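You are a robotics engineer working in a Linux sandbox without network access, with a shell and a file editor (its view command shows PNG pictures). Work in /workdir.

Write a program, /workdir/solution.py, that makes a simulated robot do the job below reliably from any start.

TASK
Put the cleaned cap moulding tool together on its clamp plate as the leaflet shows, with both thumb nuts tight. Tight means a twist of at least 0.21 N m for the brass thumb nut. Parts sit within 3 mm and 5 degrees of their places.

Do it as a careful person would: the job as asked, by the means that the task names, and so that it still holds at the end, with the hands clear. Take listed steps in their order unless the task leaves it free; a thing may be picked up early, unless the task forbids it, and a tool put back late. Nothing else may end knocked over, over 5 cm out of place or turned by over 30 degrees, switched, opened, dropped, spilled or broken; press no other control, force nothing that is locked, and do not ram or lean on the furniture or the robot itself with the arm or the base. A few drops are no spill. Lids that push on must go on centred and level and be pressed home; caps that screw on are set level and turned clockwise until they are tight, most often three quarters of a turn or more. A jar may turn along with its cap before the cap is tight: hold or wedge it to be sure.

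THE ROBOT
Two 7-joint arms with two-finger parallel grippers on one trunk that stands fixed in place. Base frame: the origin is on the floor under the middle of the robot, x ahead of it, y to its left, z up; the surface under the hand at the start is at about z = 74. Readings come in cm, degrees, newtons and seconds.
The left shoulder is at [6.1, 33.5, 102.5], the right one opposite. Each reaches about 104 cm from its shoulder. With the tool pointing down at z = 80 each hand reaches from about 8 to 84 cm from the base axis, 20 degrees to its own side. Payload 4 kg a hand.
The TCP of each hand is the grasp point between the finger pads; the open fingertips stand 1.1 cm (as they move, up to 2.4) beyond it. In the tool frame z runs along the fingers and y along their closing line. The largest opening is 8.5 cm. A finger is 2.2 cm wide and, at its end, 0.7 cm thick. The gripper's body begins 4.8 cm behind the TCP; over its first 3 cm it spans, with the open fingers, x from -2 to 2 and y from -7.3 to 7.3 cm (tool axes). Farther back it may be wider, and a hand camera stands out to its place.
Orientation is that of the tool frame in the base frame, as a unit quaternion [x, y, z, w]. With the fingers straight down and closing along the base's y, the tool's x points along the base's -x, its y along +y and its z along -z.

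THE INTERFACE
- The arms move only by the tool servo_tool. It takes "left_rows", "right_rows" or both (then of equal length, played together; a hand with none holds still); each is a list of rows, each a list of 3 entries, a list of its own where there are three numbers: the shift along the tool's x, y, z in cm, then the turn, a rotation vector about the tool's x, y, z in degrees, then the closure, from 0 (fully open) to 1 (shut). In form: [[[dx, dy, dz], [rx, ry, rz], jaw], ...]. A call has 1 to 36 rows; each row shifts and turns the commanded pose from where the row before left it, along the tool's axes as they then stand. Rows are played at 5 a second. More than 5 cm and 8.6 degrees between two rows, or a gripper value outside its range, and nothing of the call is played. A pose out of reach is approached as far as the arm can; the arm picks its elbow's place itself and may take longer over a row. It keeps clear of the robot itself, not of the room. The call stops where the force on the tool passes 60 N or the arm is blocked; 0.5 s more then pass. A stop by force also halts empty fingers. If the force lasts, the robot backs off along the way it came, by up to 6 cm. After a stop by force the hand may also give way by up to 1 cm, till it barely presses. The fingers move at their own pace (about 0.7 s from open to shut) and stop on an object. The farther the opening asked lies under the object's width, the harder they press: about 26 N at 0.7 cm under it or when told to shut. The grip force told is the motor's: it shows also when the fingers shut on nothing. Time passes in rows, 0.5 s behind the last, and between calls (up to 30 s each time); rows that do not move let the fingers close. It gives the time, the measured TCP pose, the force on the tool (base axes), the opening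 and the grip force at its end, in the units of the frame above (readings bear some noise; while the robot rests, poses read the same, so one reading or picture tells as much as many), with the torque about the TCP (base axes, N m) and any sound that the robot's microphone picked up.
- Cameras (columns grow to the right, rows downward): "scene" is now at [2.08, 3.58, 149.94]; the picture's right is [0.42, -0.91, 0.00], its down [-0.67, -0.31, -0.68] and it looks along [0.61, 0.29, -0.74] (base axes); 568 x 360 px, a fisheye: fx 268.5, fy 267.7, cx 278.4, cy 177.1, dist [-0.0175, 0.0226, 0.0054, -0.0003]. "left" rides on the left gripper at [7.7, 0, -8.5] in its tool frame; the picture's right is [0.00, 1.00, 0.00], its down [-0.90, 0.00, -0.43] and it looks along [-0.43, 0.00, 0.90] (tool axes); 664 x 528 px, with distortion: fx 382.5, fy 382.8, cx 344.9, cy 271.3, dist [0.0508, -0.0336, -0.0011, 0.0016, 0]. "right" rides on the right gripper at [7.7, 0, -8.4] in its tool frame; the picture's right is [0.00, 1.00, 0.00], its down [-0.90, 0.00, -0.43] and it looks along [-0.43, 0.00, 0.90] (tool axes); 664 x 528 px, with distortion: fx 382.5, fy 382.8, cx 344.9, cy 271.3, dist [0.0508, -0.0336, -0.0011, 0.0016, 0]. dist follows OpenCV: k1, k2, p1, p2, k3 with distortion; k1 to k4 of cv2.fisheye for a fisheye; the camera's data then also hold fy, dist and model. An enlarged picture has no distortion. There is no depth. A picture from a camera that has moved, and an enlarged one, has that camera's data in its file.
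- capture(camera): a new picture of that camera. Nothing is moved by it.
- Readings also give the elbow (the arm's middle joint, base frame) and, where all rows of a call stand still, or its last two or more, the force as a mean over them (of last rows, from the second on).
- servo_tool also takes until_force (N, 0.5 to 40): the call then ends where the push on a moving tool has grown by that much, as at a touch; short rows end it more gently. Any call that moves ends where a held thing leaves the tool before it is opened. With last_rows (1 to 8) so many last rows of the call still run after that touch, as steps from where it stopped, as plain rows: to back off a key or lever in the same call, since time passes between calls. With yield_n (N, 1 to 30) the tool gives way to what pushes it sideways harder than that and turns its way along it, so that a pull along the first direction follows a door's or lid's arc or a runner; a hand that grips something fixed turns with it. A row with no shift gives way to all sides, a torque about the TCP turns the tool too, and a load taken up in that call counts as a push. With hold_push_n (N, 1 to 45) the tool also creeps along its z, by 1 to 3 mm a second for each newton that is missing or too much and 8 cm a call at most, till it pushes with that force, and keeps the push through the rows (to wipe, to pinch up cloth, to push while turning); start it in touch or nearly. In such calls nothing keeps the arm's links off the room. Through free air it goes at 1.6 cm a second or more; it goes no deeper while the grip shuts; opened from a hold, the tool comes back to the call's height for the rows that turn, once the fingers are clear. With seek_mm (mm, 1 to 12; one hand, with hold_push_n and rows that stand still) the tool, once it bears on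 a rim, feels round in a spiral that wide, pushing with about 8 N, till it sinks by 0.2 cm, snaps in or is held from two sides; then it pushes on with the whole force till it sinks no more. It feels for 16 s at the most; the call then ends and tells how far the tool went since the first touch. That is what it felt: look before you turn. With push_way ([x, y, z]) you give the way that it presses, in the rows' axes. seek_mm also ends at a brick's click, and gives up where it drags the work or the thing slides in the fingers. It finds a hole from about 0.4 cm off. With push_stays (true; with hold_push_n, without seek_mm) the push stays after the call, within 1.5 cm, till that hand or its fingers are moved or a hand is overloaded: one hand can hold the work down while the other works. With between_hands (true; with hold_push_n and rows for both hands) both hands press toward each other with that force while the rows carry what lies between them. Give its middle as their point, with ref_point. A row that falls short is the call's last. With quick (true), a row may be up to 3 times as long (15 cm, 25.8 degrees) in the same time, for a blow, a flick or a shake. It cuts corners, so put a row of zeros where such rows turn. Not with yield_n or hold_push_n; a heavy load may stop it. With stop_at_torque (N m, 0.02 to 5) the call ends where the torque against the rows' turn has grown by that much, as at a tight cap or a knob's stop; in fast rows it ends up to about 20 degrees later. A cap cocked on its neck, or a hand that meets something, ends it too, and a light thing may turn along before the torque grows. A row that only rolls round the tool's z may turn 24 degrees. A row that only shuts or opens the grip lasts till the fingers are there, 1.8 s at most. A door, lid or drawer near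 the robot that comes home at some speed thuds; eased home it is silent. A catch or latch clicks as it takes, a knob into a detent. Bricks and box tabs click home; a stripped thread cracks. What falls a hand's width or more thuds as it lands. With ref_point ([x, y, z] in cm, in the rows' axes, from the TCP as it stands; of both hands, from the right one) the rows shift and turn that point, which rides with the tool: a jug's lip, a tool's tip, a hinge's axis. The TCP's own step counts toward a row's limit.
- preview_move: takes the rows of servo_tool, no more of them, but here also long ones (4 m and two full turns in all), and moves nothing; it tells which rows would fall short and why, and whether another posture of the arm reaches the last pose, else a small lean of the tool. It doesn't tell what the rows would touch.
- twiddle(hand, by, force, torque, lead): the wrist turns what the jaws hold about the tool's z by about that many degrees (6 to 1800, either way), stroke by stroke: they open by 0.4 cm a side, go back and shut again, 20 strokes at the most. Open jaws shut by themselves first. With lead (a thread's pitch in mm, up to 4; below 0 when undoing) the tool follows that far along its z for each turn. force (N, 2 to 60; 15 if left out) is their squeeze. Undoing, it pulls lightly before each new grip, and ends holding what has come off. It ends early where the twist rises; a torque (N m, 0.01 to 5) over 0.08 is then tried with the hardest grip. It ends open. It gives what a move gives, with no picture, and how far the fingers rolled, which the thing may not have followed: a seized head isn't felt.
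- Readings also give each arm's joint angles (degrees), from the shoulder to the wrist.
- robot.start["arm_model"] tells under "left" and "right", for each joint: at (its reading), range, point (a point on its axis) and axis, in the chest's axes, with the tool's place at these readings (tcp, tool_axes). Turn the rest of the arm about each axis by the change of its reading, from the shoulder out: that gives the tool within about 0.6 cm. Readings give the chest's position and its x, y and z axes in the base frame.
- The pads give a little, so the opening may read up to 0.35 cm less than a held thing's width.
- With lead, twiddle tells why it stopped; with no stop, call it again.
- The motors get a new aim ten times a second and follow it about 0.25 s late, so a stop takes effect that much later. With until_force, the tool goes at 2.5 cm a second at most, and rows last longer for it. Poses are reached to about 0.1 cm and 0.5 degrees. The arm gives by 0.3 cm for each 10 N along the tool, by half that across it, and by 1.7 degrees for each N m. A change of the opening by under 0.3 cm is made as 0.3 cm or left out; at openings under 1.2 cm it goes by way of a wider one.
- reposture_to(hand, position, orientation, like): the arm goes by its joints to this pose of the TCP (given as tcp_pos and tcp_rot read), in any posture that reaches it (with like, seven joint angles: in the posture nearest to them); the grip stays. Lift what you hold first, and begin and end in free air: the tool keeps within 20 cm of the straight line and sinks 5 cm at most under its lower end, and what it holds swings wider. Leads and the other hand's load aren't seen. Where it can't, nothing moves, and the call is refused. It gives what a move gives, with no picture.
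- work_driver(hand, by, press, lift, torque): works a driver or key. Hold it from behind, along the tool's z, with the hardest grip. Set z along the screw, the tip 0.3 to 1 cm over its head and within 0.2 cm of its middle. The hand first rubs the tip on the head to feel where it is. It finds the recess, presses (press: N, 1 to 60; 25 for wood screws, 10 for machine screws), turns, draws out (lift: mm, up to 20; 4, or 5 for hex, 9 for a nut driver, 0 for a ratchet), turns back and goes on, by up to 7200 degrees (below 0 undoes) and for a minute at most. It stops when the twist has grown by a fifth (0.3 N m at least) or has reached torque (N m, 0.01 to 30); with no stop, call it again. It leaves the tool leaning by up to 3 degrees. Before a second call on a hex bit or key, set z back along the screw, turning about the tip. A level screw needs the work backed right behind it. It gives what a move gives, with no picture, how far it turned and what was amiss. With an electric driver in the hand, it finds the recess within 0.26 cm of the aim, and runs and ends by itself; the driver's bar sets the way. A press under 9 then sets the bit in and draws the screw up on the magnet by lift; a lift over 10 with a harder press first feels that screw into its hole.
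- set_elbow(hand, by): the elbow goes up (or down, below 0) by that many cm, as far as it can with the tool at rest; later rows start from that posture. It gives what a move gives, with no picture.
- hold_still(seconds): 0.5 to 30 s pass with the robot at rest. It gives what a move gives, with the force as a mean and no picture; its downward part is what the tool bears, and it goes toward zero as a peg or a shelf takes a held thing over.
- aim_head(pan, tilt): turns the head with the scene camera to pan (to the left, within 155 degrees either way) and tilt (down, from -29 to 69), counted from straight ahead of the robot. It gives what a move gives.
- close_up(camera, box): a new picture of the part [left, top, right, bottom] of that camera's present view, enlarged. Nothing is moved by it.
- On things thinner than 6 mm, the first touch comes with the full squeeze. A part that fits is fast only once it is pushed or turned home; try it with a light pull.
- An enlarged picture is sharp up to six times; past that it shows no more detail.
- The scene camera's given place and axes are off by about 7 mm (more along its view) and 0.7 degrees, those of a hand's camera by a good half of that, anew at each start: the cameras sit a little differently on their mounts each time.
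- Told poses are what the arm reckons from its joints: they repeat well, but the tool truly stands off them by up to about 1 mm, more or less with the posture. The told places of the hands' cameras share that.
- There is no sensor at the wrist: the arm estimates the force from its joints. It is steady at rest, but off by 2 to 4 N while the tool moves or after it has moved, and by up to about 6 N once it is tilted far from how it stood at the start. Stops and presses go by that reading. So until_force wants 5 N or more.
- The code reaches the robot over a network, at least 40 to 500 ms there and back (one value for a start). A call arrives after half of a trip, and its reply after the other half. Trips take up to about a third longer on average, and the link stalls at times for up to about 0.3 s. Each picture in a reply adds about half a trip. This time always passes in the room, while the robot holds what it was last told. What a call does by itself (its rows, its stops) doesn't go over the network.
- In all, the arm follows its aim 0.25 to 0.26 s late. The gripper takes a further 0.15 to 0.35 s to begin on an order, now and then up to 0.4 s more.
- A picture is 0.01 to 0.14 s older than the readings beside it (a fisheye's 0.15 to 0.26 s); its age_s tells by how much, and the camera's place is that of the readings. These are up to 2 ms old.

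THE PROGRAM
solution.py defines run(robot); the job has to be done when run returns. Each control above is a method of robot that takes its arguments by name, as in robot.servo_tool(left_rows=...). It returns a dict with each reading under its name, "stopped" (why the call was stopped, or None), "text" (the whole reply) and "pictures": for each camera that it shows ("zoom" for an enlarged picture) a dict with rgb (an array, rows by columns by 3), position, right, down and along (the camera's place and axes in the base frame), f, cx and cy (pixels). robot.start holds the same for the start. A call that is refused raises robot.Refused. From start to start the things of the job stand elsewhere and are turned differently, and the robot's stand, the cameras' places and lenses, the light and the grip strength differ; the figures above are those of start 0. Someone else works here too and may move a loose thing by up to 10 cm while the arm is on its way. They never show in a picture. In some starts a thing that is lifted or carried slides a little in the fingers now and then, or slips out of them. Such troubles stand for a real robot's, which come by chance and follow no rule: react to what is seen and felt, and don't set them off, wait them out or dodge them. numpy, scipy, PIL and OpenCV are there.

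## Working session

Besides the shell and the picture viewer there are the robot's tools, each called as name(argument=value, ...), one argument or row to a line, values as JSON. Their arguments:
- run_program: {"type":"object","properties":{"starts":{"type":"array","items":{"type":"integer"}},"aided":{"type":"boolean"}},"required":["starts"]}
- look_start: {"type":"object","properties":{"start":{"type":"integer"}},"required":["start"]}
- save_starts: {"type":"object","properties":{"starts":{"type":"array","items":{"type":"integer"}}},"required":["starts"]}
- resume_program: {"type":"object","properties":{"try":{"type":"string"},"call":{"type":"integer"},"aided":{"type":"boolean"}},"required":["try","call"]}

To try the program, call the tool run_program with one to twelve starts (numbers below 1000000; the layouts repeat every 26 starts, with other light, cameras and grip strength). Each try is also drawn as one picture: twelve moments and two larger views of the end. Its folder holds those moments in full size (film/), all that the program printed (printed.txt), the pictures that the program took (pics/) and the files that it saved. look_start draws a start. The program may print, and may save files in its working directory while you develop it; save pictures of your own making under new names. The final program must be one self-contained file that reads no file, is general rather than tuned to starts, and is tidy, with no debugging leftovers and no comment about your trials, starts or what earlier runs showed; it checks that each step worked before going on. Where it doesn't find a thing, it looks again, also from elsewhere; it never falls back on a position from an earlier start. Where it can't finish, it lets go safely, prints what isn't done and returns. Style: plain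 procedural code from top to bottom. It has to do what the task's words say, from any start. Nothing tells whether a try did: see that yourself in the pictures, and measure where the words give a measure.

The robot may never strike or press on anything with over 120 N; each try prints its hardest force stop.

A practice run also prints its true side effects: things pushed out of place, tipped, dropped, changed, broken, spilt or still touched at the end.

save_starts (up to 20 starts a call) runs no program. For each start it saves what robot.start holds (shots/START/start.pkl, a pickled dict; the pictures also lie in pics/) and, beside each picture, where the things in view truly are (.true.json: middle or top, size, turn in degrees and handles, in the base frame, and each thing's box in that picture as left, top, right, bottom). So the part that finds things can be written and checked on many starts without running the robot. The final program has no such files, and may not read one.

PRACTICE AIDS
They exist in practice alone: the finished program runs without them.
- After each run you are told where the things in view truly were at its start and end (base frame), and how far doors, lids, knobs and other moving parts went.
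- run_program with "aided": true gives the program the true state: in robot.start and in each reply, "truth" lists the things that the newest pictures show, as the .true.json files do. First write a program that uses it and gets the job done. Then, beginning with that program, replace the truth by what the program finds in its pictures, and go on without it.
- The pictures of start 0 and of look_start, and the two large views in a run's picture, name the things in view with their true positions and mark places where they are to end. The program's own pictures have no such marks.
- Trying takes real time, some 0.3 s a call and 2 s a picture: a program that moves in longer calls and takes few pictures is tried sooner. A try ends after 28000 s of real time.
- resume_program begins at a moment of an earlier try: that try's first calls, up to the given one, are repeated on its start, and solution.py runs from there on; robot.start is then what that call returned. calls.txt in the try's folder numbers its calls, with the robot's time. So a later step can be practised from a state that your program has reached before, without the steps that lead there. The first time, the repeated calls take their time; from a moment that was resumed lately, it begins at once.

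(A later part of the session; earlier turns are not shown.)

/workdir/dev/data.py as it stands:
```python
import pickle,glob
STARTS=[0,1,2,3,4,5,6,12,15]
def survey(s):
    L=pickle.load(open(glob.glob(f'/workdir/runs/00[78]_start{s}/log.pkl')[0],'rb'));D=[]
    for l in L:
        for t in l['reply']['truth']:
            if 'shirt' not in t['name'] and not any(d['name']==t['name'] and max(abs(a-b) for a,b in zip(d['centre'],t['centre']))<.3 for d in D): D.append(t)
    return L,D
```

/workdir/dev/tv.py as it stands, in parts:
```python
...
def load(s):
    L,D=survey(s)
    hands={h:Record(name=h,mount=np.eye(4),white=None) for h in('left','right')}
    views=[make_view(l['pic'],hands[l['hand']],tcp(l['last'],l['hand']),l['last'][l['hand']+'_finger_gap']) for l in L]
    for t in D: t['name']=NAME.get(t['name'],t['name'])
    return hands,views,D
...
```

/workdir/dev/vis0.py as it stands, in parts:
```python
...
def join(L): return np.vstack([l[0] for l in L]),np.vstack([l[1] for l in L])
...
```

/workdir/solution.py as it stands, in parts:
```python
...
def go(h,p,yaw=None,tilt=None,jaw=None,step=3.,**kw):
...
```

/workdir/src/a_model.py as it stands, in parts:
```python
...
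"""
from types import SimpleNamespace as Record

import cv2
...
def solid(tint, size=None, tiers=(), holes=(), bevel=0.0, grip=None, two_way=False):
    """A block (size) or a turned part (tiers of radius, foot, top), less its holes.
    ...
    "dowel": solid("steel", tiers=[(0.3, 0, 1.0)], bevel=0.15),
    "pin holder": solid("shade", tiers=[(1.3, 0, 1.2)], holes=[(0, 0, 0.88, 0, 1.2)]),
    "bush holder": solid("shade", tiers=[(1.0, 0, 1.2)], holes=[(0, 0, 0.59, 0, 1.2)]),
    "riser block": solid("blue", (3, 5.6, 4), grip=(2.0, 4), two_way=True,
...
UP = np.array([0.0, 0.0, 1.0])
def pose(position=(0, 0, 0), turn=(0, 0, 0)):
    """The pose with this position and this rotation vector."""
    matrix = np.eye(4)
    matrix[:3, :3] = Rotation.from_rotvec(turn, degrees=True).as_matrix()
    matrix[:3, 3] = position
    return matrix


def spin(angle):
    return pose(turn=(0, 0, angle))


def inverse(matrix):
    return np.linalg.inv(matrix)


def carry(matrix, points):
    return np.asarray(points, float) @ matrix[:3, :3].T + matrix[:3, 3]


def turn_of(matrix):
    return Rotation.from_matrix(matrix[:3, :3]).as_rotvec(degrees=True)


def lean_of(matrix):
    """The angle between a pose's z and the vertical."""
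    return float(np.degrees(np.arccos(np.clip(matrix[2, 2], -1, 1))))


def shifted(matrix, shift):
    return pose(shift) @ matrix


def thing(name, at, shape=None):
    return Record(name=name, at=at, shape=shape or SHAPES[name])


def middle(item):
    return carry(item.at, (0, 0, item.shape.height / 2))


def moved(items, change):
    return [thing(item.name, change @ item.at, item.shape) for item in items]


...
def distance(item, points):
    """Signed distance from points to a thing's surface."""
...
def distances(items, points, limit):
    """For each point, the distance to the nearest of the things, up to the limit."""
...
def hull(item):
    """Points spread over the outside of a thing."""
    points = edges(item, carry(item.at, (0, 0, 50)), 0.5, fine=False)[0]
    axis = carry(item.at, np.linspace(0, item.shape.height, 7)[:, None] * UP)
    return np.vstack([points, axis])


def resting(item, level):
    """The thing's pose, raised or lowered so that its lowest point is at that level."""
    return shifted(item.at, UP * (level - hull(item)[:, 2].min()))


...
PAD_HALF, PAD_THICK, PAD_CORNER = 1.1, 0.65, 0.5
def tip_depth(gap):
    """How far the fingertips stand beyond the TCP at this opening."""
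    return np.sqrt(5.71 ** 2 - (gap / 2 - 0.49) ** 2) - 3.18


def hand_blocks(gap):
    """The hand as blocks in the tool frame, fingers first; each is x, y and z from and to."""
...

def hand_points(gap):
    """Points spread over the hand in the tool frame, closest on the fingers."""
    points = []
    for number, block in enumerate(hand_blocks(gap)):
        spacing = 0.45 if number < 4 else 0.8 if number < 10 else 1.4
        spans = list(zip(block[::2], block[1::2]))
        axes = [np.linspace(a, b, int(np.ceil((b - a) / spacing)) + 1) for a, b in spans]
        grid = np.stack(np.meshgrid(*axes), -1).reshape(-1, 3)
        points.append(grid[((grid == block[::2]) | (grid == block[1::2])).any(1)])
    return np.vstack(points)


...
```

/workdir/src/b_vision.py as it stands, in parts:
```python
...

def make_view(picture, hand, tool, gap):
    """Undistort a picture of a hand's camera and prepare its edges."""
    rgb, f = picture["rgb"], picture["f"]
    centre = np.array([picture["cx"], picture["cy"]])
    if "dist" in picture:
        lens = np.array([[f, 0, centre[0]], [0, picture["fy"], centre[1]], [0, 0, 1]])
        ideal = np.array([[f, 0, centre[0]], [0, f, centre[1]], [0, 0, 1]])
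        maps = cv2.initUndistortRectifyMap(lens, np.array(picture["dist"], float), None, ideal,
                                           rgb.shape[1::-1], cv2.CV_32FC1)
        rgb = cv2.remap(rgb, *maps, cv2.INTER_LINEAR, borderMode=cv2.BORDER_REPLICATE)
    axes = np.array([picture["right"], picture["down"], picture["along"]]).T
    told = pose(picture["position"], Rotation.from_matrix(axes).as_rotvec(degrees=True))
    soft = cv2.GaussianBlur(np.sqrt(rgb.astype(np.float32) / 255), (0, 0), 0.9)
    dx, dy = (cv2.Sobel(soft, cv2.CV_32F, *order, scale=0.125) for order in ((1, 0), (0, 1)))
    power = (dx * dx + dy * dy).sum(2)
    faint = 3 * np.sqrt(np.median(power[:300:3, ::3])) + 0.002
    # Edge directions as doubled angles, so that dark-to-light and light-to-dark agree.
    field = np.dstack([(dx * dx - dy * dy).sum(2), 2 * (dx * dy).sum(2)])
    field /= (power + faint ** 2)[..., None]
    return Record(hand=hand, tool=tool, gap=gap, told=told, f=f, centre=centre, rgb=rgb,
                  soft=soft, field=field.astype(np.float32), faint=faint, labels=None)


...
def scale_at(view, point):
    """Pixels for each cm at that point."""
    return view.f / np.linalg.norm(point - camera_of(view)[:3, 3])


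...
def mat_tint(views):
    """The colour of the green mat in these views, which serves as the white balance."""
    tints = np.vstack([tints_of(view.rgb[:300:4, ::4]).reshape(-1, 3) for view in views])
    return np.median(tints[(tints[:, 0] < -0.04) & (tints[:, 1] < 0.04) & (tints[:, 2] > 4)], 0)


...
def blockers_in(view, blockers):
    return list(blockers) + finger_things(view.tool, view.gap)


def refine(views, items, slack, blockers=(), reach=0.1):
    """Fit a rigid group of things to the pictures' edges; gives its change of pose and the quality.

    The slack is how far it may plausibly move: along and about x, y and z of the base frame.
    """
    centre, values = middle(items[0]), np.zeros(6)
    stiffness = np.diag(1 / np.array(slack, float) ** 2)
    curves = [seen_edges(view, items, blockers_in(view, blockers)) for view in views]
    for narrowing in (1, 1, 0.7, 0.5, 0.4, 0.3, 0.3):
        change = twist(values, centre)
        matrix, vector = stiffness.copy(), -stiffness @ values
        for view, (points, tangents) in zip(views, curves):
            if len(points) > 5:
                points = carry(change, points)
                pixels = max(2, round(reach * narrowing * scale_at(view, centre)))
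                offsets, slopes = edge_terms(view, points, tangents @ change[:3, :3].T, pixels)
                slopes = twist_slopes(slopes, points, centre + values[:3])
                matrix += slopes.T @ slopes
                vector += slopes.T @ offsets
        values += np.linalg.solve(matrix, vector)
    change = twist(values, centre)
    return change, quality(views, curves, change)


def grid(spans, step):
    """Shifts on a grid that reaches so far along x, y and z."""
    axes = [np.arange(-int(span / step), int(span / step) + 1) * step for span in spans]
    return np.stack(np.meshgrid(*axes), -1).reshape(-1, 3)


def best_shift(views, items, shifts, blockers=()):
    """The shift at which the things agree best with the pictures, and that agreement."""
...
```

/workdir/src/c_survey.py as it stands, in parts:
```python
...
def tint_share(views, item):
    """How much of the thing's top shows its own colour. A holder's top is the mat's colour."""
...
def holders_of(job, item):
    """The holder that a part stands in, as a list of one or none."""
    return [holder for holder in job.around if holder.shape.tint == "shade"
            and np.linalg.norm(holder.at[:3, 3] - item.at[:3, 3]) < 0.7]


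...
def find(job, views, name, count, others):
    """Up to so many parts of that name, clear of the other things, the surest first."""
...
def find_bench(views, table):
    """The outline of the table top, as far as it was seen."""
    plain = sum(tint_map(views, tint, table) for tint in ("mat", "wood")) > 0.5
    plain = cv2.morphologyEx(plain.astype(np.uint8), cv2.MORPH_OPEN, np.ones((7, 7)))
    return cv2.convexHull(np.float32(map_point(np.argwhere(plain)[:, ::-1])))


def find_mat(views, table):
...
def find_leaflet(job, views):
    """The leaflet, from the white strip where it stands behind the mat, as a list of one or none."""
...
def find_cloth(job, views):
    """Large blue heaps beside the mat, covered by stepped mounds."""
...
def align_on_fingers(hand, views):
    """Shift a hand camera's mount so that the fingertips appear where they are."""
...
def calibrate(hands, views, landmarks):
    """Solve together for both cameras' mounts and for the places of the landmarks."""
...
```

View /tmp/a.png

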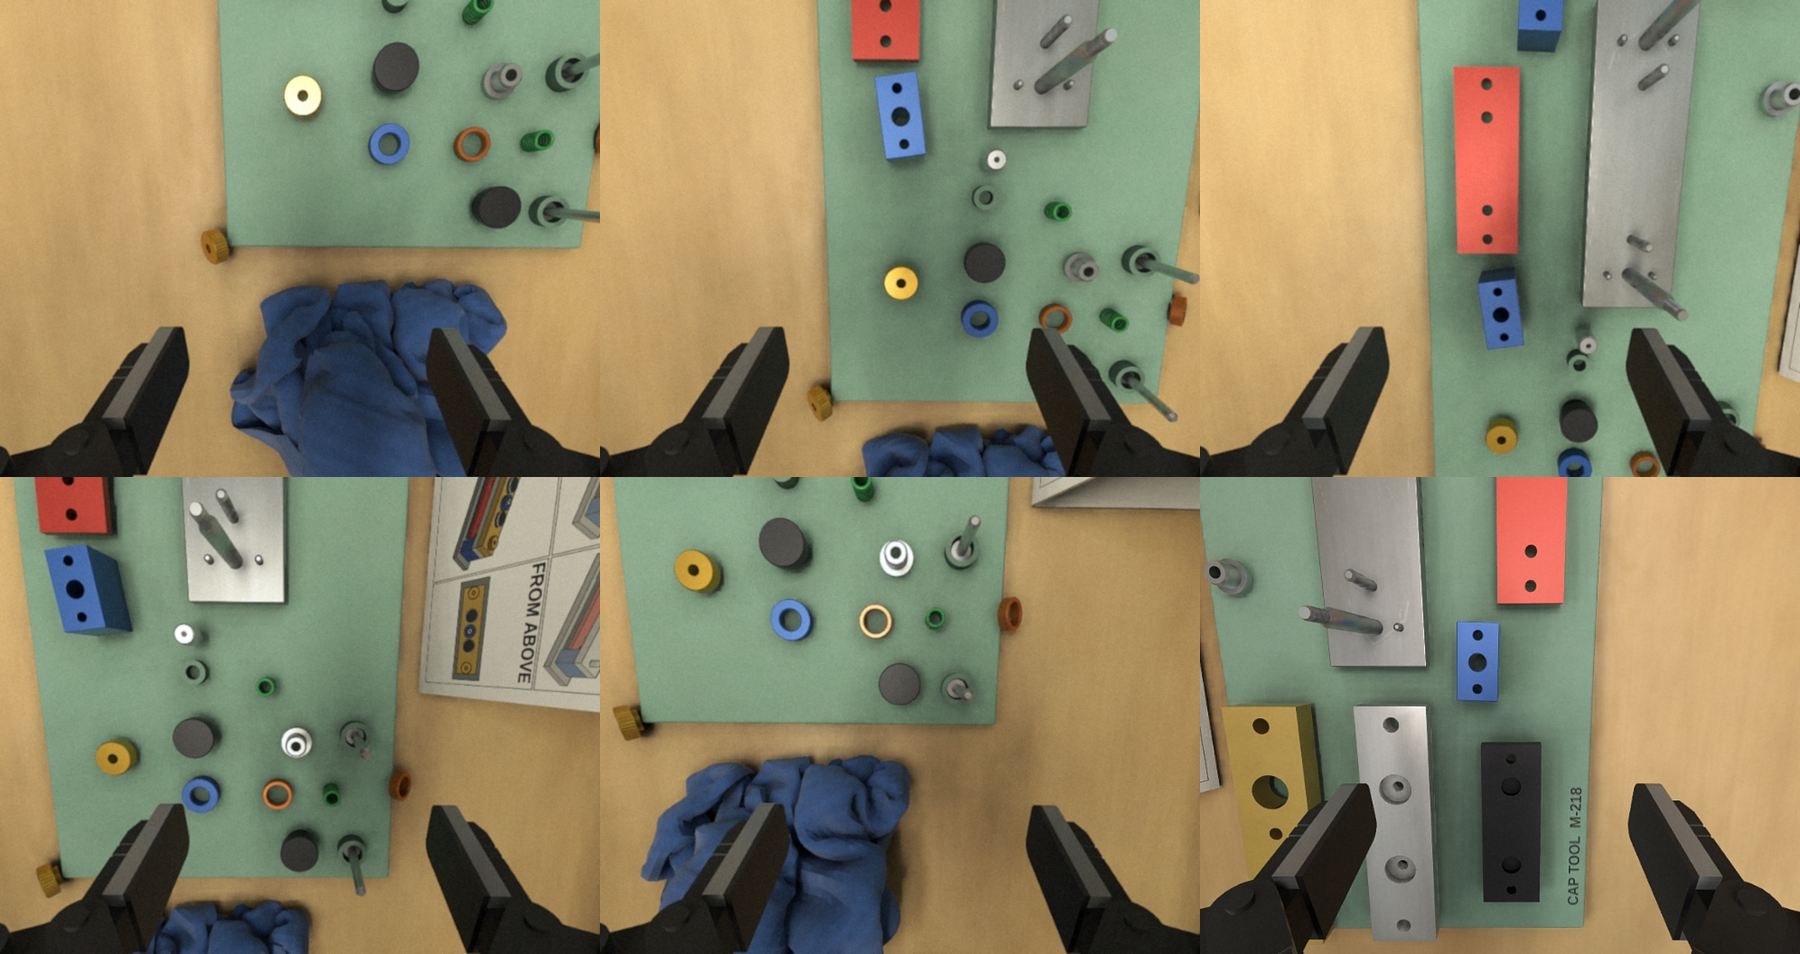

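```bash
cd /workdir/dev; python - <<'E'
import pickle,numpy as np
from scipy.spatial.transform import Rotation as R
np.set_printoptions(suppress=True,precision=3)
L=pickle.load(open('/workdir/runs/005_start0/log.pkl','rb'))
for l in L[:8]:
    p=l['pic'];h=l['hand'];T=R.from_quat(l['last'][h+'_tcp_rot']).as_matrix()
    print(l['tag'],p['rgb'].shape,round(p['f']),round(p['cx'],1),round(p['cy'],1),np.array(p['along'])@T,np.array(p['right'])@T,(np.array(p['position'])-l['last'][h+'_tcp_pos'])@T,list(p))
S=pickle.load(open('/workdir/shots/3/start.pkl','rb'))
print([k for k in S]);print(S['text'][:1500]);print({k:(v if k!='rgb' else v.shape) for k,v in S['pictures']['left'].items()})
for s in range(0,20,3):
    S=pickle.load(open(f'/workdir/shots/{s}/start.pkl','rb'));print(s,S['chest position'],S['left_tcp_pos'],S['right_tcp_pos'],S['left_tcp_rot'],S['pictures']['left']['f'],S['pictures']['left']['rgb'].shape)
E
sed -n 1,12p /workdir/runs/008_start1/calls.txt | cut -c1-200
```

```text
a (528, 664, 3) 382 344.9 271.3 [-0.431 -0.002  0.902] [-0.002  1.     0.001] [ 7.626 -0.019 -8.397] ['position', 'right', 'down', 'along', 'f', 'cx', 'cy', 'fy', 'dist', 'model', 'age_s', 'rgb']
cav (524, 664, 3) 1431 148.5 879.9 [-0.43  -0.001  0.903] [-0.001  1.     0.001] [ 7.682  0.011 -8.383] ['position', 'right', 'down', 'along', 'f', 'cx', 'cy', 'age_s', 'rgb']
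ring (524, 664, 3) 2150 942.6 842.3 [-0.431 -0.001  0.903] [-0.001  1.     0.001] [ 7.668  0.011 -8.383] ['position', 'right', 'down', 'along', 'f', 'cx', 'cy', 'age_s', 'rgb']
strip (524, 664, 3) 3048 1144.7 731.5 [-0.431 -0.001  0.903] [-0.001  1.     0.001] [ 7.668  0.021 -8.383] ['position', 'right', 'down', 'along', 'f', 'cx', 'cy', 'age_s', 'rgb']
core (524, 664, 3) 3577 602.2 451.1 [-0.431 -0.001  0.903] [-0.001  1.     0.001] [ 7.668  0.011 -8.383] ['position', 'right', 'down', 'along', 'f', 'cx', 'cy', 'age_s', 'rgb']
spring (524, 664, 3) 4180 1176.7 395.3 [-0.431 -0.001  0.903] [-0.001  1.     0.001] [ 7.668  0.011 -8.383] ['position', 'right', 'down', 'along', 'f', 'cx', 'cy', 'age_s', 'rgb']
pin (524, 664, 3) 1986 323.9 131.2 [-0.431 -0.001  0.903] [-0.001  1.     0.001] [ 7.668  0.021 -8.383] ['position', 'right', 'down', 'along', 'f', 'cx', 'cy', 'age_s', 'rgb']
b (528, 664, 3) 382 344.9 271.3 [-0.431 -0.001  0.903] [-0.     1.     0.001] [ 7.638  0.02  -8.396] ['position', 'right', 'down', 'along', 'f', 'cx', 'cy', 'fy', 'dist', 'model', 'age_s', 'rgb']
['stopped', 'text', 'time', 'left_tcp_pos', 'left_tcp_rot', 'left_ft_force', 'left_moment', 'left_finger_gap', 'left_grasp_force', 'left_joint angles', 'left_elbow', 'right_tcp_pos', 'right_tcp_rot', 'right_ft_force', 'right_moment', 'right_finger_gap', 'right_grasp_force', 'right_joint angles', 'right_elbow', 'chest position', 'chest axes', 'head pan, tilt', 'pictures', 'arm_model']
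time: 0.0
left_tcp_pos: [43.81, 13.9, 108.19]
left_tcp_rot: [0.0, 1.0, -0.001, 0.0]
left_ft_force: [0.0, 0.0, 0.0]
left_moment: [0.0, 0.0, 0.0]
left_finger_gap: 8.53
left_grasp_force: 0.1
left_joint angles: [-2.9, 20.3, -43.1, 80.7, 13.7, 84.3, 140.3]
left_elbow: [20.08, 34.37, 142.12]
right_tcp_pos: [46.7, -27.7, 104.84]
right_tcp_rot: [-0.001, 1.0, 0.0, 0.0]
right_ft_force: [0.0, 0.0, 0.0]
right_moment: [0.0, 0.0, 0.0]
right_finger_gap: 8.53
right_grasp_force: 0.1
right_joint angles: [-39.8, 35.6, -81.6, 87.7, 35.2, 87.0, 138.0]
right_elbow: [23.79, -49.21, 137.01]
chest position: [0.01, 0.01, 102.47]
chest axes: [[1.0, 0.0004, 0.0], [-0.0004, 1.0, 0.0], [0.0, 0.0, 1.0]]
head pan, tilt: [-2.3, 52.3]
{'position': array([ 36.15,  13.89, 116.62]), 'right': array([-0.,  1., -0.]), 'down': array([0.903, 0.   , 0.43 ]), 'along': array([ 0.43 , -0.   , -0.903]), 'f': 382.5, 'cx': 344.9, 'cy': 271.3, 'fy': 382.8, 'dist': array([ 0.051, -0.034, -0.001,  0.002,  0.   ]), 'model': 'radial', 'age_s': 0.039, 'rgb': (528, 664, 3)}
0 [0.0, -0.02, 102.49] [43.58, 14.67, 109.63] [49.95, -21.36, 101.75] [-0.001, 1.0, 0.0, 0.0] 382.5 (528, 664, 3)
3 [0.01, 0.01, 102.47] [43.81, 13.9, 108.19] [46.7, -27.7, 104.84] [0.0, 1.0, -0.001, 0.0] 382.5 (528, 664, 3)
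6 [-0.01, -0.0, 102.46] [43.97, 13.44, 105.45] [50.74, -19.28, 100.11] [0.0, 1.0, 0.0, 0.0] 382.5 (528, 664, 3)
9 [-0.0, -0.0, 102.48] [51.16, 18.14, 103.86] [42.38, -17.79, 108.75] [-0.001, 1.0, -0.001, -0.002] 382.5 (528, 664, 3)
12 [0.0, -0.0, 102.48] [50.96, 18.85, 100.0] [41.23, -20.36, 108.46] [0.0, 1.0, 0.0, 0.0] 382.5 (528, 664, 3)
15 [0.01, 0.0, 102.47] [48.84, 23.78, 101.51] [51.88, -16.09, 100.24] [-0.001, 1.0, 0.0, 0.0] 382.5 (528, 664, 3)
18 [-0.0, -0.01, 102.48] [49.99, 21.23, 103.83] [48.03, -25.41, 100.03] [0.0, 1.0, 0.001, 0.0] 382.5 (528, 664, 3)
1 2.4 s servo_tool
2 6.0 s servo_tool
3 6.4 s capture
4 8.3 s servo_tool
5 8.6 s capture
6 10.6 s servo_tool
7 10.9 s capture
8 13.0 s servo_tool
9 13.3 s capture
10 15.4 s servo_tool
11 15.7 s capture
12 17.8 s servo_tool
```

```bash
cd /workdir; cat > src/d_motion.py <<'E'
# ------------------------------------------------------------------- moving

DOWN = pose(turn=(0, 180, 0))
SHOULDER, UPPER_ARM, FOREARM, WRIST = np.array([6.07, 33.5, 0]), 42.08, 31.43, 30.95
FULL_GAP = 8.5
HEADROOM = 1.4  # kept between what travels and what stands on the bench


class Trouble(Exception):
    """A step did not go as planned."""


def hand_pose(position, angles):
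    """The tool's pose for a yaw, tilt and roll. A positive tilt raises the camera's side."""
    turn = Rotation.from_euler("ZYX", angles, degrees=True)
    return pose(position, turn.as_rotvec(degrees=True)) @ DOWN


def coordinates(hand, tool):
    """Position, yaw, tilt and roll of the tool, the yaw counted within the wrist's range."""
    yaw, tilt, roll = Rotation.from_matrix((tool @ DOWN)[:3, :3]).as_euler("ZYX", degrees=True)
    x, y, _ = carry(tool, -WRIST * UP) - hand.shoulder
    heading = np.degrees(np.arctan2(y, x))
    return np.r_[tool[:3, 3], heading + hand.side * (hand.side * (yaw - heading) % 360), tilt, roll]


def strain(hand, tool):
    """How near the arm comes to its limits with the tool here: 0 at ease, 1 at a limit."""
    arm = carry(tool, -WRIST * UP) - hand.shoulder
    reach = np.linalg.norm(arm)
    if not 25 < reach < UPPER_ARM + FOREARM:
        return 9.0
    way = arm / reach
    along = (UPPER_ARM ** 2 - FOREARM ** 2 + reach ** 2) / (2 * reach)
    up = (UP - way * way[2]) / np.hypot(*way[:2])
    elbow = along * way + np.sqrt(UPPER_ARM ** 2 - along ** 2) * up
    x, y, z = (arm - elbow) / FOREARM @ tool[:3, :3]
    bend, roll = np.degrees([np.arccos(z), abs(np.arctan2(y, x))])
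    return max(0, (reach - 67) / 5.6, (42 - reach) / 10, (roll - 115) / 45,
               (bend - 95) / 18, (45 - bend) / 27)


def read(job, reply):
    """Take over the readings of a reply, and give the reason if its call was stopped."""
    for hand in job.hands:
        turn = Rotation.from_quat(reply[hand.name + "_tcp_rot"]).as_rotvec(degrees=True)
        hand.tool = pose(reply[hand.name + "_tcp_pos"], turn)
        hand.gap = reply[hand.name + "_finger_gap"]
        hand.force = np.array(reply[hand.name + "_ft_force"])
        hand.elbow = np.array(reply[hand.name + "_elbow"])
        if hand.held:
            hand.held.at = hand.tool @ hand.hold
    return reply["stopped"]


def play(job, hand, poses, **options):
    """Take the tool through these poses; gives the reason if it was stopped on the way."""
    steps = [inverse(a) @ b for a, b in zip([hand.tool] + poses, poses)]
    rows = [[step[:3, 3].tolist(), turn_of(step).tolist(), hand.jaw] for step in steps]
    for first in range(0, len(rows), 36):
        options[hand.name + "_rows"] = rows[first:first + 36]
        stopped = read(job, job.robot.servo_tool(**options))
        if hand.held and hand.gap < hand.width - 0.6:
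            raise Trouble(f"the {hand.held.name} slipped out of the fingers")
        if stopped:
            return stopped
    return None


def between(start, end, step):
    """Coordinates from just after the start to the end, no farther apart than one row may go."""
    way = end - start
    count = int(max(np.linalg.norm(way[:3]) / step, np.abs(way[3:]).sum() / 8) + 1)
    return [start + way * number / count for number in range(1, count + 1)]


def poses_of(path):
    return [hand_pose(point[:3], point[3:]) for point in path]


def glide(job, hand, goal, step, **options):
    """Move the tool straight to the goal, so many cm a row."""
    path = between(coordinates(hand, hand.tool), coordinates(hand, goal), step)
    return play(job, hand, poses_of(path), **options)


def set_gap(job, hand, gap):
    hand.jaw = float(np.clip(1 - gap / FULL_GAP, 0, 1))
    play(job, hand, [hand.tool])


def standing(job):
    """Everything that the hands must keep clear of."""
    table = thing("table", pose((60, 0, job.table - 4)), solid("wood", (120, 240, 4)))
    return [table, job.mat] + job.assembly + job.loose + job.around


def body(item):
    """Points spread over a thing, also across its faces."""
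    inner = grid((*item.shape.half, 0), 0.8)
    faces = carry(item.at, np.vstack([inner + UP * 0.05, inner + UP * (item.shape.height - 0.05)]))
    return np.vstack([hull(item), faces[distance(item, faces) < 0]])


def headroom(points, things):
    """How far the points must be raised to pass over the things."""
    lift = 0.0
    while (short := HEADROOM - distances(things, points + UP * lift, HEADROOM).min()) > 0.05:
        lift += max(short, 0.5)
    return lift


def route(job, hand, corners):
    """A path over the bench by way of these corners, no higher than it has to be."""
    points, things = hand_points(hand.gap)[::2], standing(job)
    if hand.held:
        points = np.vstack([points, body(thing(hand.held.name, hand.hold))])
    step = 3.0 if hand.held else 4.0
    track = [corners[0]]
    for corner in corners[1:]:
        track += between(track[-1], corner, step)
    track = np.array(track)
    needed = track[:, 2] + [headroom(carry(tool, points), things) for tool in poses_of(track)]
    ridge = np.minimum(np.maximum.accumulate(needed), np.maximum.accumulate(needed[::-1])[::-1])
    ridge = np.maximum(ridge, np.r_[ridge[1:], 0].clip(np.r_[0, ridge[:-1]]))
    track[:, 2] = ridge
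    path = between(corners[0], track[0], 1.0) + [track[0]]
    for point in track[1:]:
        path += between(path[-1], point, 4.8)
    return poses_of(path + between(path[-1], np.r_[track[-1, :2], needed[-1], track[-1, 3:]], 1.5))


def hover(job, hand, goal):
    """Bring the tool to the goal, or to as little above it as keeps everything clear."""
    for _ in range(3):
        start, end = coordinates(hand, hand.tool), coordinates(hand, goal)
        nearer = (start + end) / 2
        nearer[:2] = (2 * nearer[:2] + (40, 25 * hand.side)) / 3
        path = route(job, hand, [start, end])
        if max(strain(hand, tool) for tool in path) > 1.1:
            path = min(path, route(job, hand, [start, nearer, end]),
                       key=lambda path: sum(max(strain(hand, tool) - 1, 0) for tool in path))
        stopped = play(job, hand, path)
        if not stopped:
            return
    raise Trouble(f"the {hand.name} arm was stopped: {stopped}")


def take_turn(job, hand):
    """Park the other hand at its own side of the bench, so that this one can work."""
    for other in job.hands:
        if other is not hand and not other.parked:
            park(job, other)
    hand.parked = False


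def park(job, hand):
    hover(job, hand, hand_pose((45, 45 * hand.side, job.table + 26), (90 * hand.side, 0, 0)))
    hand.parked = True


def look(job, hand, points=None):
    """A view from the hand's camera, enlarged around these points if they fill little of it."""
    size, box = np.array(hand.lens["rgb"].shape[1::-1]), None
    if points is not None:
        local = carry(inverse(hand.tool @ hand.eye @ hand.mount), points)
        pixels = (hand.lens["cx"], hand.lens["cy"]) + hand.lens["f"] * local[:, :2] / local[:, 2:]
        half = size / 2 * max(np.max((np.ptp(pixels, axis=0) + 40) / size), 1 / 5)
        centre = np.clip((pixels.min(0) + pixels.max(0)) / 2, half + 1, size - half - 1)
        if half[0] < 0.36 * size[0]:
            box = np.r_[centre - half, centre + half].astype(int).tolist()
    if box:
        picture = job.robot.close_up(camera=hand.name, box=box)["pictures"]["zoom"]
    else:
        picture = job.robot.capture(camera=hand.name)["pictures"][hand.name]
    return make_view(picture, hand, hand.tool, hand.gap)


E
cat > src/e_plan.py <<'E'
# ----------------------------------------------------------- choosing a grip

SPARE = 1.0  # the fingers come and go this much wider than the part
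TILTS = (-40, 55)  # of the tool about the closing line, within which the hand clears the bench


def grips(item):
    """Ways to hold a part, the best first: the tool's pose in its frame, the width and a cost."""
    shape, found = item.shape, []
    foot, top = shape.grip
    deepest = min(top - foot - 0.17, 2.2)
    sides = [(0, 2 * shape.half[1]), (90, 2 * shape.half[0])]
    if shape.tiers:
        sides = [(0, 2 * next(r for r, low, high in shape.tiers if low < top - 0.1 < high))]
    for (quarter, width), tilt, share in product(sides, range(-170, 181, 10), (1, 0.75, 0.5)):
        if width + SPARE > FULL_GAP or share * deepest < 0.6 or abs(tilt) == 90:
            continue
        # The leading corner of the pads goes on the part's axis, so far into the band.
        turned = hand_pose((0, 0, 0), (quarter, tilt, 0))
        from_top = np.sign(-turned[2, 2])
        inward = -from_top * turned[2, :3]
        centre = np.array([np.clip(inward[0], -0.6, 0.6), 0, tip_depth(width) - PAD_CORNER])
        lead = (np.array([np.copysign(PAD_HALF, inward[0]), 0, tip_depth(width)]) - centre) @ inward
        level = (top if from_top > 0 else foot) - from_top * (share * deepest - lead)
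        slant = np.degrees(np.arccos(inward[2]))
        found.append(Record(at=pose(UP * level) @ turned @ pose(-centre), width=width, tilt=tilt,
                            cost=(slant / 25) ** 2 + 2.5 * (1 - share)))
    return sorted(found, key=lambda grip: grip.cost)


def spins(item):
    """The turns about its own axis that leave a part looking the same."""
    return [spin(angle) for angle in range(0, 360, 180 if item.shape.size else 15)]


def best_place(hand, grip, places, rise, things, limit):
    """Among these poses of a part, the one where the hand has most ease and room, with its cost.

    The hand must also reach so much higher. Gives no pose if all cost more than the limit.
    """
    options, best = [], None
    for place, cost in places:
        tool = place @ grip.at
        tilt, roll = np.degrees(np.arcsin(np.clip(tool[2, :2], -1, 1)))
        if tool[2, 2] < 0 and TILTS[0] - 1 < tilt < TILTS[1] + 1 and abs(roll) < 20:
            worst = max(strain(hand, tool), strain(hand, shifted(tool, UP * rise)))
            away = np.linalg.norm(turn_of(inverse(tool) @ hand_pose((0, 0, 0), (90 * hand.side, 0, 0))))
            if worst < 1:
                options.append((cost + 2 * worst ** 2 + (roll / 5) ** 2 + away / 400, place))
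    points = np.vstack([hand_points(grip.width + SPARE), hand_points(grip.width)[:FINGER_POINTS]])
    for cost, place in sorted(options, key=lambda both: both[0]):
        if cost >= limit:
            break
        there = carry(place @ grip.at, points)
        if distances(things, there, 0.1).min() > 0.07:
            beside = distances(things, there + UP * 0.7, 0.8).min()
            cost += 5 * (0.8 - beside) ** 2
            if beside > 0.15 and cost < limit:
                best, limit = place, cost
    return best, limit


def plan(job, item, goals, rise, limit, upright_hand=False):
    """The cheapest way to take a part to one of the goals (pose and cost), or None."""
    best, things = None, [other for other in standing(job) if other is not item]
    sources = [(item.at @ turn, 0) for turn in spins(item)]
    for grip in grips(item):
        if grip.cost >= limit or (upright_hand and grip.tilt):
            continue
        if distance(thing(item.name, inverse(grip.at)), hand_points(grip.width + 0.1)).min() < 0:
            continue
        for hand in job.hands:
            room = limit - grip.cost - 0.2 * hand.parked
            source, taking = best_place(hand, grip, sources, 5, things, room)
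            if source is not None:
                goal, putting = best_place(hand, grip, goals, rise, things, room - taking)
                if goal is not None:
                    limit -= room - taking - putting
                    best = Record(hand=hand, grip=grip, goal=goal, cost=limit,
                                  source=inverse(item.at) @ source)
    return best


def free_spots(job, item):
    """Level places with room for the part and the fingers, those handiest for both hands first."""
    things, spots = [other for other in standing(job)[2:] if other is not item], []
    frame = job.assembly[0].at
    outline = body(thing(item.name, np.eye(4)))
    for shift in grid((24, 24, 0), 2.0):
        place = shifted(frame, shift)
        edge = distance(job.mat, np.array([[*place[:2, 3], job.table + 0.6]]))[0]
        corners = np.abs(carry(inverse(job.mat.at) @ place, outline))[:, :2] - job.mat.shape.half
        inside = cv2.pointPolygonTest(job.bench, place[:2, 3].tolist(), True)
        if corners.max() < -2.5 or (corners.max(1).min() > 3.5 and inside > 7):
            place[2, 3] = job.table + job.mat.shape.height * (edge < 0)
            room = distances(things, carry(place, outline), 5).min()
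            if room > 2.5:
                spots.append((np.hypot(place[0, 3] - 48, place[1, 3] / 2) - 3 * room, place))
    return [place for _, place in sorted(spots, key=lambda both: both[0])]


def plan_relay(job, item):
    """A way to set a part down in a handier place or the right way up, or None.

    A part that stands on its head is laid on its side first.
    """
    shape = item.shape
    tipping = np.degrees(np.arctan2(shape.tiers[0][0] if shape.tiers else 0, shape.height / 2))
    leans = [90] if lean_of(item.at) > 120 else [lean for lean in (0, 10, 20) if lean <= 0.4 * tipping]
    spots = [spot for spot in free_spots(job, item)
             if lean_of(item.at) > 10 or np.linalg.norm(spot[:2, 3] - item.at[:2, 3]) > 5]
    for spot in spots[:60:6]:
        goals = []
        for lean in sorted({*leans, *np.negative(leans)}):
            tipped = thing(item.name, pose(turn=(0, lean, 0)) @ pose(-UP * shape.height / 2))
            goals += [(spot @ turn @ resting(tipped, 0), (lean % 90 and abs(lean)) / 12)
                      for turn in spins(item)]
        move = plan(job, item, goals, 4, 16)
        if move:
            return move
    return None


E
python - <<'E'
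import re
p='/workdir/src/a_model.py';s=open(p).read()
s=s.replace("from types import SimpleNamespace as Record\n","from functools import lru_cache\nfrom itertools import product\nfrom types import SimpleNamespace as Record\n")
s=s.replace('''def hand_points(gap):
    """Points spread over the hand in the tool frame, closest on the fingers."""
    points = []
    for number, block in enumerate(hand_blocks(gap)):
        spacing = 0.45 if number < 4 else 0.8 if number < 10 else 1.4''','''@lru_cache(maxsize=32)
def hand_points(gap, blocks=None):
    """Points spread over the hand, or over its first blocks, closest on the fingers."""
    points = []
    for number, block in enumerate(hand_blocks(gap)[:blocks]):
        spacing = 0.45 if number < 4 else 0.8 if number < 11 else 1.4''')
s=s.replace('holes=[(0, 0, 0.88, 0, 1.2)]),','holes=[(0, 0, 0.88, 0, 1.2)],\n                        two_way=True),').replace('holes=[(0, 0, 0.59, 0, 1.2)]),','holes=[(0, 0, 0.59, 0, 1.2)],\n                         two_way=True),')
open(p,'w').write(s)
p='/workdir/src/e_plan.py';s=open(p).read()
s=s.replace("hand_points(grip.width)[:FINGER_POINTS]","hand_points(grip.width, 4)")
open(p,'w').write(s)
p='/workdir/src/b_vision.py';s=open(p).read()
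s=s.replace('''def refine(views, items, slack, blockers=(), reach=0.1):''','''def refine(views, items, slack, blockers=(), reach=0.1, frame=None):''')
s=s.replace('''    The slack is how far it may plausibly move: along and about x, y and z of the base frame.
    """
    centre, values = middle(items[0]), np.zeros(6)
    stiffness = np.diag(1 / np.array(slack, float) ** 2)
''','''    The slack is how far it may plausibly move: along and about x, y and z of the frame.
    """
    centre, values = middle(items[0]), np.zeros(6)
    axes = np.eye(6) if frame is None else np.kron(np.eye(2), frame[:3, :3])
    stiffness = axes @ np.diag(1 / np.array(slack, float) ** 2) @ axes.T
''')
s=s.replace('''    axes = np.array([picture["right"], picture["down"], picture["along"]]).T
    told = pose(picture["position"], Rotation.from_matrix(axes).as_rotvec(degrees=True))
''','')
s=s.replace("gap=gap, told=told, f=f, centre=centre, rgb=rgb,\n                  soft=soft,","gap=gap, told=told_pose(picture), f=f, centre=centre,\n                  rgb=rgb, soft=soft,")
s=s.replace('''def make_view(''','''def told_pose(picture):
    axes = np.array([picture["right"], picture["down"], picture["along"]]).T
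    return pose(picture["position"], Rotation.from_matrix(axes).as_rotvec(degrees=True))


def make_view(''',1)
open(p,'w').write(s)
E
```

```text
(no output)
```

```bash
cd /workdir; cat > src/f_job.py <<'E'
# --------------------------------------------------------- looking for parts

PLATES = ("retainer plate", "cavity plate", "ejector plate", "core plate", "clamp plate")
SMALL = ("riser block", "locating ring", "cavity insert", "thumb nut", "stripper ring",
         "return spring", "core insert", "sprue bush", "pin holder", "bush holder", "ejector pin")
COUNTS = {name: len(seats) for name, seats, _, _ in STEPS} | {"pin holder": 2, "bush holder": 1}


def sweep(job, hand, places, height):
    """Views from above these places, with the camera looking almost straight down."""
    take_turn(job, hand)
    set_gap(job, hand, FULL_GAP)
    views = []
    for x, y in places:
        camera = hand_pose((x, y, job.table + height), (90 * hand.side, 15, 0))
        hover(job, hand, camera @ pose(-CAMERA))
        views.append(look(job, hand))
    return views


def sweep_bench(job, near=54, far=70, offset=0):
    """Views of the whole bench, each hand taking its own half."""
    views = []
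    for hand in job.hands:
        across = [hand.side * (y + offset) for y in (44, 29, 14, -1)]
        places = [(near, y) for y in across] + [(far, y) for y in across[::-1]]
        views += sweep(job, hand, places, 31)
    return views


def survey(job):
    """Calibrate the hand cameras and find the clamp plate, the parts and what stands around."""
    views = sweep_bench(job)
    for hand in job.hands:
        own = [view for view in views if view.hand is hand]
        hand.white = mat_tint(own)
        align_on_fingers(hand, own)
    job.mat, job.bench = find_mat(views, job.table), find_bench(views, job.table)
    plates = []
    for name in PLATES:
        plates += find(job, views, name, 1, plates)
    if not plates or plates[-1].name != "clamp plate":
        views += sweep_bench(job, 47, 63, 7)
        plates += find(job, views, "clamp plate", 1, plates)
    if not plates or plates[-1].name != "clamp plate":
        raise Trouble("the clamp plate was not found")
    calibrate(job.hands, views, plates)
    clamp = plates.pop()
    job.table = job.mat.at[2, 3] = clamp.at[2, 3] - job.mat.shape.height
    job.assembly = [clamp] + [thing(name, clamp.at @ pose(place)) for name, place in POSTS]
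    job.loose, job.around = plates, find_leaflet(job, views) + find_cloth(job, views)
    for name in SMALL:
        found = find(job, views, name, COUNTS[name], job.assembly + job.loose + job.around)
        (job.loose if SHAPES[name].grip else job.around).extend(found)


def search(job, name):
    """Look again for a part: around where it was last seen, then over the whole bench."""
    sweeps = [lambda: sweep_bench(job, 47, 63, 7), lambda: sweep_bench(job, 40, 68, -6)]
    if job.last_seen is not None:
        x, y = min(job.last_seen[0], 68), job.last_seen[1]
        hand = max(job.hands, key=lambda hand: hand.side * (y - 4 * hand.parked * hand.side))
        places = [(x + dx, y + dy * hand.side) for dx, dy in ((-7, 9), (3, 9), (3, -3), (-7, -3))]
        sweeps.insert(0, lambda: sweep(job, hand, places, 27))
    for views in sweeps:
        found = find(job, views(), name, 1, job.assembly + job.loose + job.around)
        if found:
            job.loose += found
            return
    raise Trouble(f"no {name} was found")


# ---------------------------------------------------- measuring from close by


def locate(job, hand, item):
    """Measure where a loose part lies; tells whether it is still there."""
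    group = [item] + holders_of(job, item)
    others = [other for other in job.assembly + job.loose if other is not item]
    view = look(job, hand, np.vstack([hull(item) + (0.6, 0.6, 0), hull(item) - (0.6, 0.6, 0)]))
    rough = shrunk(view, middle(item))
    shift, _ = best_shift([rough], group, grid((0.6, 0.6, 0), 0.06), blockers_in(view, others))
    lean = 0.1 if lean_of(item.at) < 3 or lean_of(item.at) > 177 else 3
    slack = (0.2, 0.2, 0.02 + lean / 50, lean, lean, 2 if item.shape.size else 0.01)
    change, score = refine([view], moved(group, pose(shift)), slack, others)
    item.at = change @ shifted(item.at, shift)
    return score * min(1, 0.3 + 1.4 * tint_share([rough], item)) > LIKELY


def measure_held(job, hand, view):
    """Measure how the part sits in the fingers, which leave it free only in their own plane."""
    item = hand.held
    change, score = refine([view], [item], (0.1, 0.02, 0.03, 0.2, 0.7, 0.2), job.assembly,
                           reach=0.15, frame=hand.tool)
    item.at = change @ item.at
    hand.hold = inverse(hand.tool) @ item.at
    return score


def measure_assembly(job, view, others):
    """Measure where the assembly stands, as this hand sees it from here."""
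    change, score = refine([view], job.assembly, (0.15, 0.15, 0.03, 0.03, 0.03, 0.3), others,
                           reach=0.15)
    for item in job.assembly:
        item.at = change @ item.at
    return score


# ------------------------------------------------------------ moving the parts


def pick(job, item, move):
    """Take a part up. Its place is measured again from just above it."""
    hand, grip = move.hand, move.grip
    take_turn(job, hand)
    set_gap(job, hand, grip.width + SPARE)
    job.last_seen = middle(item)
    hover(job, hand, item.at @ move.source @ grip.at @ pose(-5 * UP))
    if not locate(job, hand, item):
        job.loose = [other for other in job.loose if other is not item]
        raise Trouble(f"the {item.name} is no longer where it was")
    goal = item.at @ move.source @ grip.at
    hover(job, hand, goal)
    glide(job, hand, shifted(goal, UP * (hand.tool[2, 3] - goal[2, 3])), 1)
    if glide(job, hand, goal, 0.4, until_force=8):
        raise Trouble(f"the fingers met something beside the {item.name}")
    glide(job, hand, goal, 0.4)
    set_gap(job, hand, 0)
    if abs(hand.gap - grip.width + 0.15) > 0.35:
        set_gap(job, hand, grip.width + SPARE)
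        raise Trouble(f"the fingers missed the {item.name}")
    job.loose = [other for other in job.loose if other is not item]
    if item.shape.half[0] > 5 and item.at[2, 3] > job.table + 1.6:
        job.around.append(thing("spacers", item.at @ pose(-UP * SPACER),
                                solid("black", (*2 * item.shape.half, SPACER))))
    item.at = item.at @ move.source
    hand.held, hand.hold, hand.width = item, inverse(hand.tool) @ item.at, grip.width


def release(job, hand):
    """Open the fingers a little, and rise to where the camera sees the part."""
    hand.held = None
    set_gap(job, hand, hand.width + SPARE)
    hover(job, hand, hand.tool @ pose(-5 * UP))


def set_down(job, hand, goal):
    """Put the held part on the bench."""
    item = hand.held
    hover(job, hand, goal @ inverse(hand.hold))
    glide(job, hand, shifted(goal @ inverse(hand.hold), -0.1 * UP), 0.15, until_force=5)
    release(job, hand)
    if lean_of(goal) < 45:
        item.at = resting(thing(item.name, pose(middle(item)) @ spin(coordinates(hand, goal @ DOWN)[3])),
                          hull(thing(item.name, goal))[:, 2].min())
    job.loose.append(item)


def insert(job, hand, seat, entry):
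    """Line the held part up with its seat (a pose on the clamp plate) and lower it home."""
    item = hand.held

    def goal(lift=0.0):
        return shifted(job.assembly[0].at @ seat @ inverse(hand.hold), UP * lift)

    over = entry - seat[2, 3]
    aside = job.assembly[0].at[:3, 1] * (9 if item.shape.half[0] > 5 else 0)
    hover(job, hand, shifted(goal(over + 1.5), -aside * np.sign(aside[0])))
    around = carry(job.assembly[0].at @ seat, grid((2.6, 2.6, 0), 2.5))
    view = look(job, hand, np.vstack([hull(item), around]))
    measure_held(job, hand, view)
    measure_assembly(job, view, [item])
    hover(job, hand, goal(over + 1.5))
    glide(job, hand, goal(over + 0.4), 0.8)
    glide(job, hand, goal(over + 0.4), 0.8)
    glide(job, hand, goal(-0.2), 0.2, until_force=8)
    if hand.tool[2, 3] - goal()[2, 3] > 0.15:
        play(job, hand, [hand.tool] * 3, hold_push_n=10, seek_mm=3, push_way=(-hand.tool[2, :3]).tolist())
        glide(job, hand, shifted(hand.tool, UP * (goal(-0.2)[2, 3] - hand.tool[2, 3])), 0.2, until_force=8)
    if hand.tool[2, 3] - goal()[2, 3] > 0.15:
        raise Trouble(f"the {item.name} did not go home")
    release(job, hand)
    item.at = job.assembly[0].at @ seat
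    job.assembly.append(item)
    view = look(job, hand, np.vstack([hull(item), around]))
    refine([view], [item], (0.05, 0.05, 0.3, 3, 3, 0.3), job.assembly[:-1])


def fit_part(job, name, seat, entry):
    """Bring one part of that name to its seat, by way of the bench where that is needed."""
    for _ in range(4):
        if not any(item.name == name for item in job.loose):
            search(job, name)
        item = choose(job, name, seat)
        goals = [(job.assembly[0].at @ seat @ turn, 0) for turn in spins(item)]
        move = plan(job, item, goals, entry - seat[2, 3] + 2, 9, name == "thumb nut")
        if move:
            pick(job, item, move)
            insert(job, move.hand, inverse(move.frame) @ move.goal, entry)
            return
        move = plan_relay(job, item)
        if not move:
            raise Trouble(f"no grip was found for the {name}")
        pick(job, item, move)
        set_down(job, move.hand, move.goal)


def choose(job, name, seat):
    """The loose part of that name that lies most to the seat's side."""
    parts = [item for item in job.loose if item.name == name]
    return max(parts, key=lambda item: seat[0, 3] * carry(inverse(job.assembly[0].at), middle(item))[0])


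def begin(robot):
    """The record of the job: the two hands and what is known of the bench."""
    job = Record(robot=robot, hands=[], table=74.0, mat=None, bench=None, assembly=[], loose=[],
                 around=[], last_seen=None)
    for name, side in (("right", -1), ("left", 1)):
        job.hands.append(Record(
            name=name, side=side, shoulder=robot.start["chest position"] + SHOULDER * (1, side, 1),
            lens=robot.start["pictures"][name], mount=np.eye(4), white=None, jaw=0.0, held=None,
            parked=False))
    read(job, robot.start)
    for hand in job.hands:
        hand.eye = inverse(hand.tool) @ told_pose(hand.lens)
    return job


def run(robot):
    job = begin(robot)
    survey(job)
    for name, seats, level, entry in STEPS:
        for x in seats:
            fit_part(job, name, pose((x, 0, level)), entry)
E
python - <<'E'
p='/workdir/src/b_vision.py';s=open(p).read()
s=s.replace('''    soft = cv2.GaussianBlur(np.sqrt(rgb''','''    return with_edges(Record(hand=hand, tool=tool, gap=gap, told=told_pose(picture)), rgb, f, centre)


def shrunk(view, point):
    """A small copy of a view, for a rough search around that point."""
    factor = min(1, 25 / scale_at(view, point))
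    rgb = cv2.resize(view.rgb, None, fx=factor, fy=factor, interpolation=cv2.INTER_AREA)
    return with_edges(view, rgb, view.f * factor, (view.centre + 0.5) * factor - 0.5)


def with_edges(view, rgb, f, centre):
    soft = cv2.GaussianBlur(np.sqrt(rgb''',1)
s=s.replace('''    return Record(hand=hand, tool=tool, gap=gap, told=told_pose(picture), f=f, centre=centre,
                  rgb=rgb, soft=soft, field''','''    return Record(hand=view.hand, tool=view.tool, gap=view.gap, told=view.told, f=f, centre=centre,
                  rgb=rgb, soft=soft, field''')
open(p,'w').write(s)
p='/workdir/src/d_motion.py';s=open(p).read()
s=s.replace("return [table, job.mat] + job.assembly","return [table, job.mat or table] + job.assembly")
open(p,'w').write(s)
p='/workdir/src/e_plan.py';s=open(p).read()
s=s.replace("source=inverse(item.at) @ source)","source=inverse(item.at) @ source, frame=job.assembly[0].at)")
open(p,'w').write(s)
E
cat > dev/tp.py <<'E'
"""offline planner test: plans every step on surveyed layouts"""
import sys,os,time,pickle,glob
sys.path.insert(0,'/workdir/dev')
src=''.join(open(f).read() for f in sorted(glob.glob('/workdir/src/[a-z]_*.py')))
exec(compile(src,'sol','exec'))
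from data import *
np.set_printoptions(suppress=True,precision=1,linewidth=170)
def tcp(r,h): return pose(r[h+'_tcp_pos'],Rotation.from_quat(r[h+'_tcp_rot']).as_rotvec(degrees=True))
def surveyed(s):
    f=f'/tmp/job{s}.pkl'
    if os.path.exists(f): return pickle.load(open(f,'rb'))
    global sweep_bench
    job=begin(Record(start=pickle.load(open(f'/workdir/shots/{s}/start.pkl','rb'))));L,D=survey_log(s)
    H={h.name:h for h in job.hands}
    sweep_bench=lambda job,*a:[make_view(l['pic'],H[l['hand']],tcp(l['last'],l['hand']),l['last'][l['hand']+'_finger_gap']) for l in L]
    SURVEY(job);job.robot=None;pickle.dump(job,open(f,'wb'));return job
survey_log=survey;g={};exec(compile(src,'sol','exec'),globals());SURVEY=survey
def desc(m,item):
    a=coordinates(m.hand,item.at@m.source@m.grip.at);b=coordinates(m.hand,m.goal@m.grip.at)
    return '%s c%.1f(g%.1f) y%d t%d>y%d t%d'%(m.hand.name[0],m.cost,m.grip.cost,a[3],round(a[4]),b[3],round(b[4]))
if __name__=='__main__':
  for s in eval(sys.argv[1]):
    job=surveyed(s);print('start',s);T=time.time()
    for name,seats,level,entry in STEPS:
        for x in seats:
            seat=pose((x,0,level));o='';t=time.time();cost=0
            for k in range(4):
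                item=choose(job,name,seat)
                goals=[(job.assembly[0].at@seat@turn,0) for turn in spins(item)]
                m=plan(job,item,goals,entry-level+2,9,name=='thumb nut')
                if m: o+=' '+desc(m,item);cost+=m.cost;break
                m=plan_relay(job,item);cost+=10
                if not m: o+=' NO PLAN';break
                o+=' RELAY '+desc(m,item)+' to %s lean %d;'%(m.goal[:3,3],lean_of(m.goal))
                item.at=m.goal if lean_of(m.goal)>45 else resting(thing(name,pose(m.goal[:3,3])@spin(coordinates(m.hand,m.goal@DOWN)[3])),hull(thing(name,m.goal))[:,2].min())
            if cost>float(sys.argv[2]): print('  %-15s %.1fs %s'%(name,time.time()-t,middle(item)),o)
            job.loose=[i for i in job.loose if i is not item];item.at=job.assembly[0].at@seat;job.assembly.append(item)
    print('  total %.0fs'%(time.time()-T))
E
cd dev; OMP_NUM_THREADS=1 python tp.py [0] 0
```

```text
start 0
  riser block     0.2s [52.2 -9.8 77.1]  l c0.8(g0.6) y89 t20>y90 t20
  riser block     0.2s [52.2 15.9 77.2]  l c0.8(g0.8) y89 t-10>y90 t-10
  ejector plate   0.0s [53.7 28.5 76.5]  l c0.1(g0.0) y90 t0>y90 t0
  ejector pin     0.1s [ 74.  -30.6  78.4]  r c0.3(g0.2) y-119 t10>y-89 t10
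  ejector pin     0.1s [ 74.  -19.8  78.5]  r c0.3(g0.2) y-120 t10>y-119 t10
  retainer plate  0.0s [52.2  3.  76.4]  l c0.0(g0.0) y90 t0>y90 t0
  return spring   0.3s [ 71.2 -25.7  76.2]  r c0.8(g0.0) y-89 t0>y-89 t0
  return spring   1.0s [73.5 -5.9 76.2]  l c2.4(g1.3) y149 t20>y90 t20
  core plate      0.0s [63.2 28.5 76.8]  l c0.1(g0.0) y90 t0>y90 t0
  core insert     0.2s [ 69.8 -22.   76.2]  r c0.7(g0.2) y-90 t10>y-89 t10
  core insert     0.2s [ 69.3 -12.3  76.2]  r c0.8(g0.2) y-90 t10>y-134 t10
  stripper ring   0.3s [ 65.2 -26.1  75.6]  r c0.9(g0.0) y-59 t0>y-89 t0
  stripper ring   0.2s [ 77.6 -23.9  75.7]  r c1.1(g0.2) y-149 t10>y-119 t10
  cavity plate    0.0s [73.  28.5 76.9]  l c0.1(g0.0) y89 t0>y90 t0
  sprue bush      0.1s [74.9  9.5 76.8]  l c0.5(g0.2) y150 t10>y90 t10
  cavity insert   0.1s [ 82.4 -33.6  75.1]  r c0.9(g0.6) y-164 t20>y-89 t20
  cavity insert   0.1s [ 55.7 -18.2  76.3]  l c0.3(g0.2) y120 t10>y90 t10
  locating ring   0.1s [ 60.4 -25.2  75.7]  r c0.3(g0.2) y-89 t10>y-89 t10
  thumb nut       0.0s [ 44.5 -31.3  74.6]  r c1.3(g0.0) y-180 t0>y-89 t0
  thumb nut       0.0s [ 50.2 -16.6  75.9]  l c0.0(g0.0) y90 t0>y90 t0
  total 3ssol:1025: RuntimeWarning: invalid value encountered in arccos
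```

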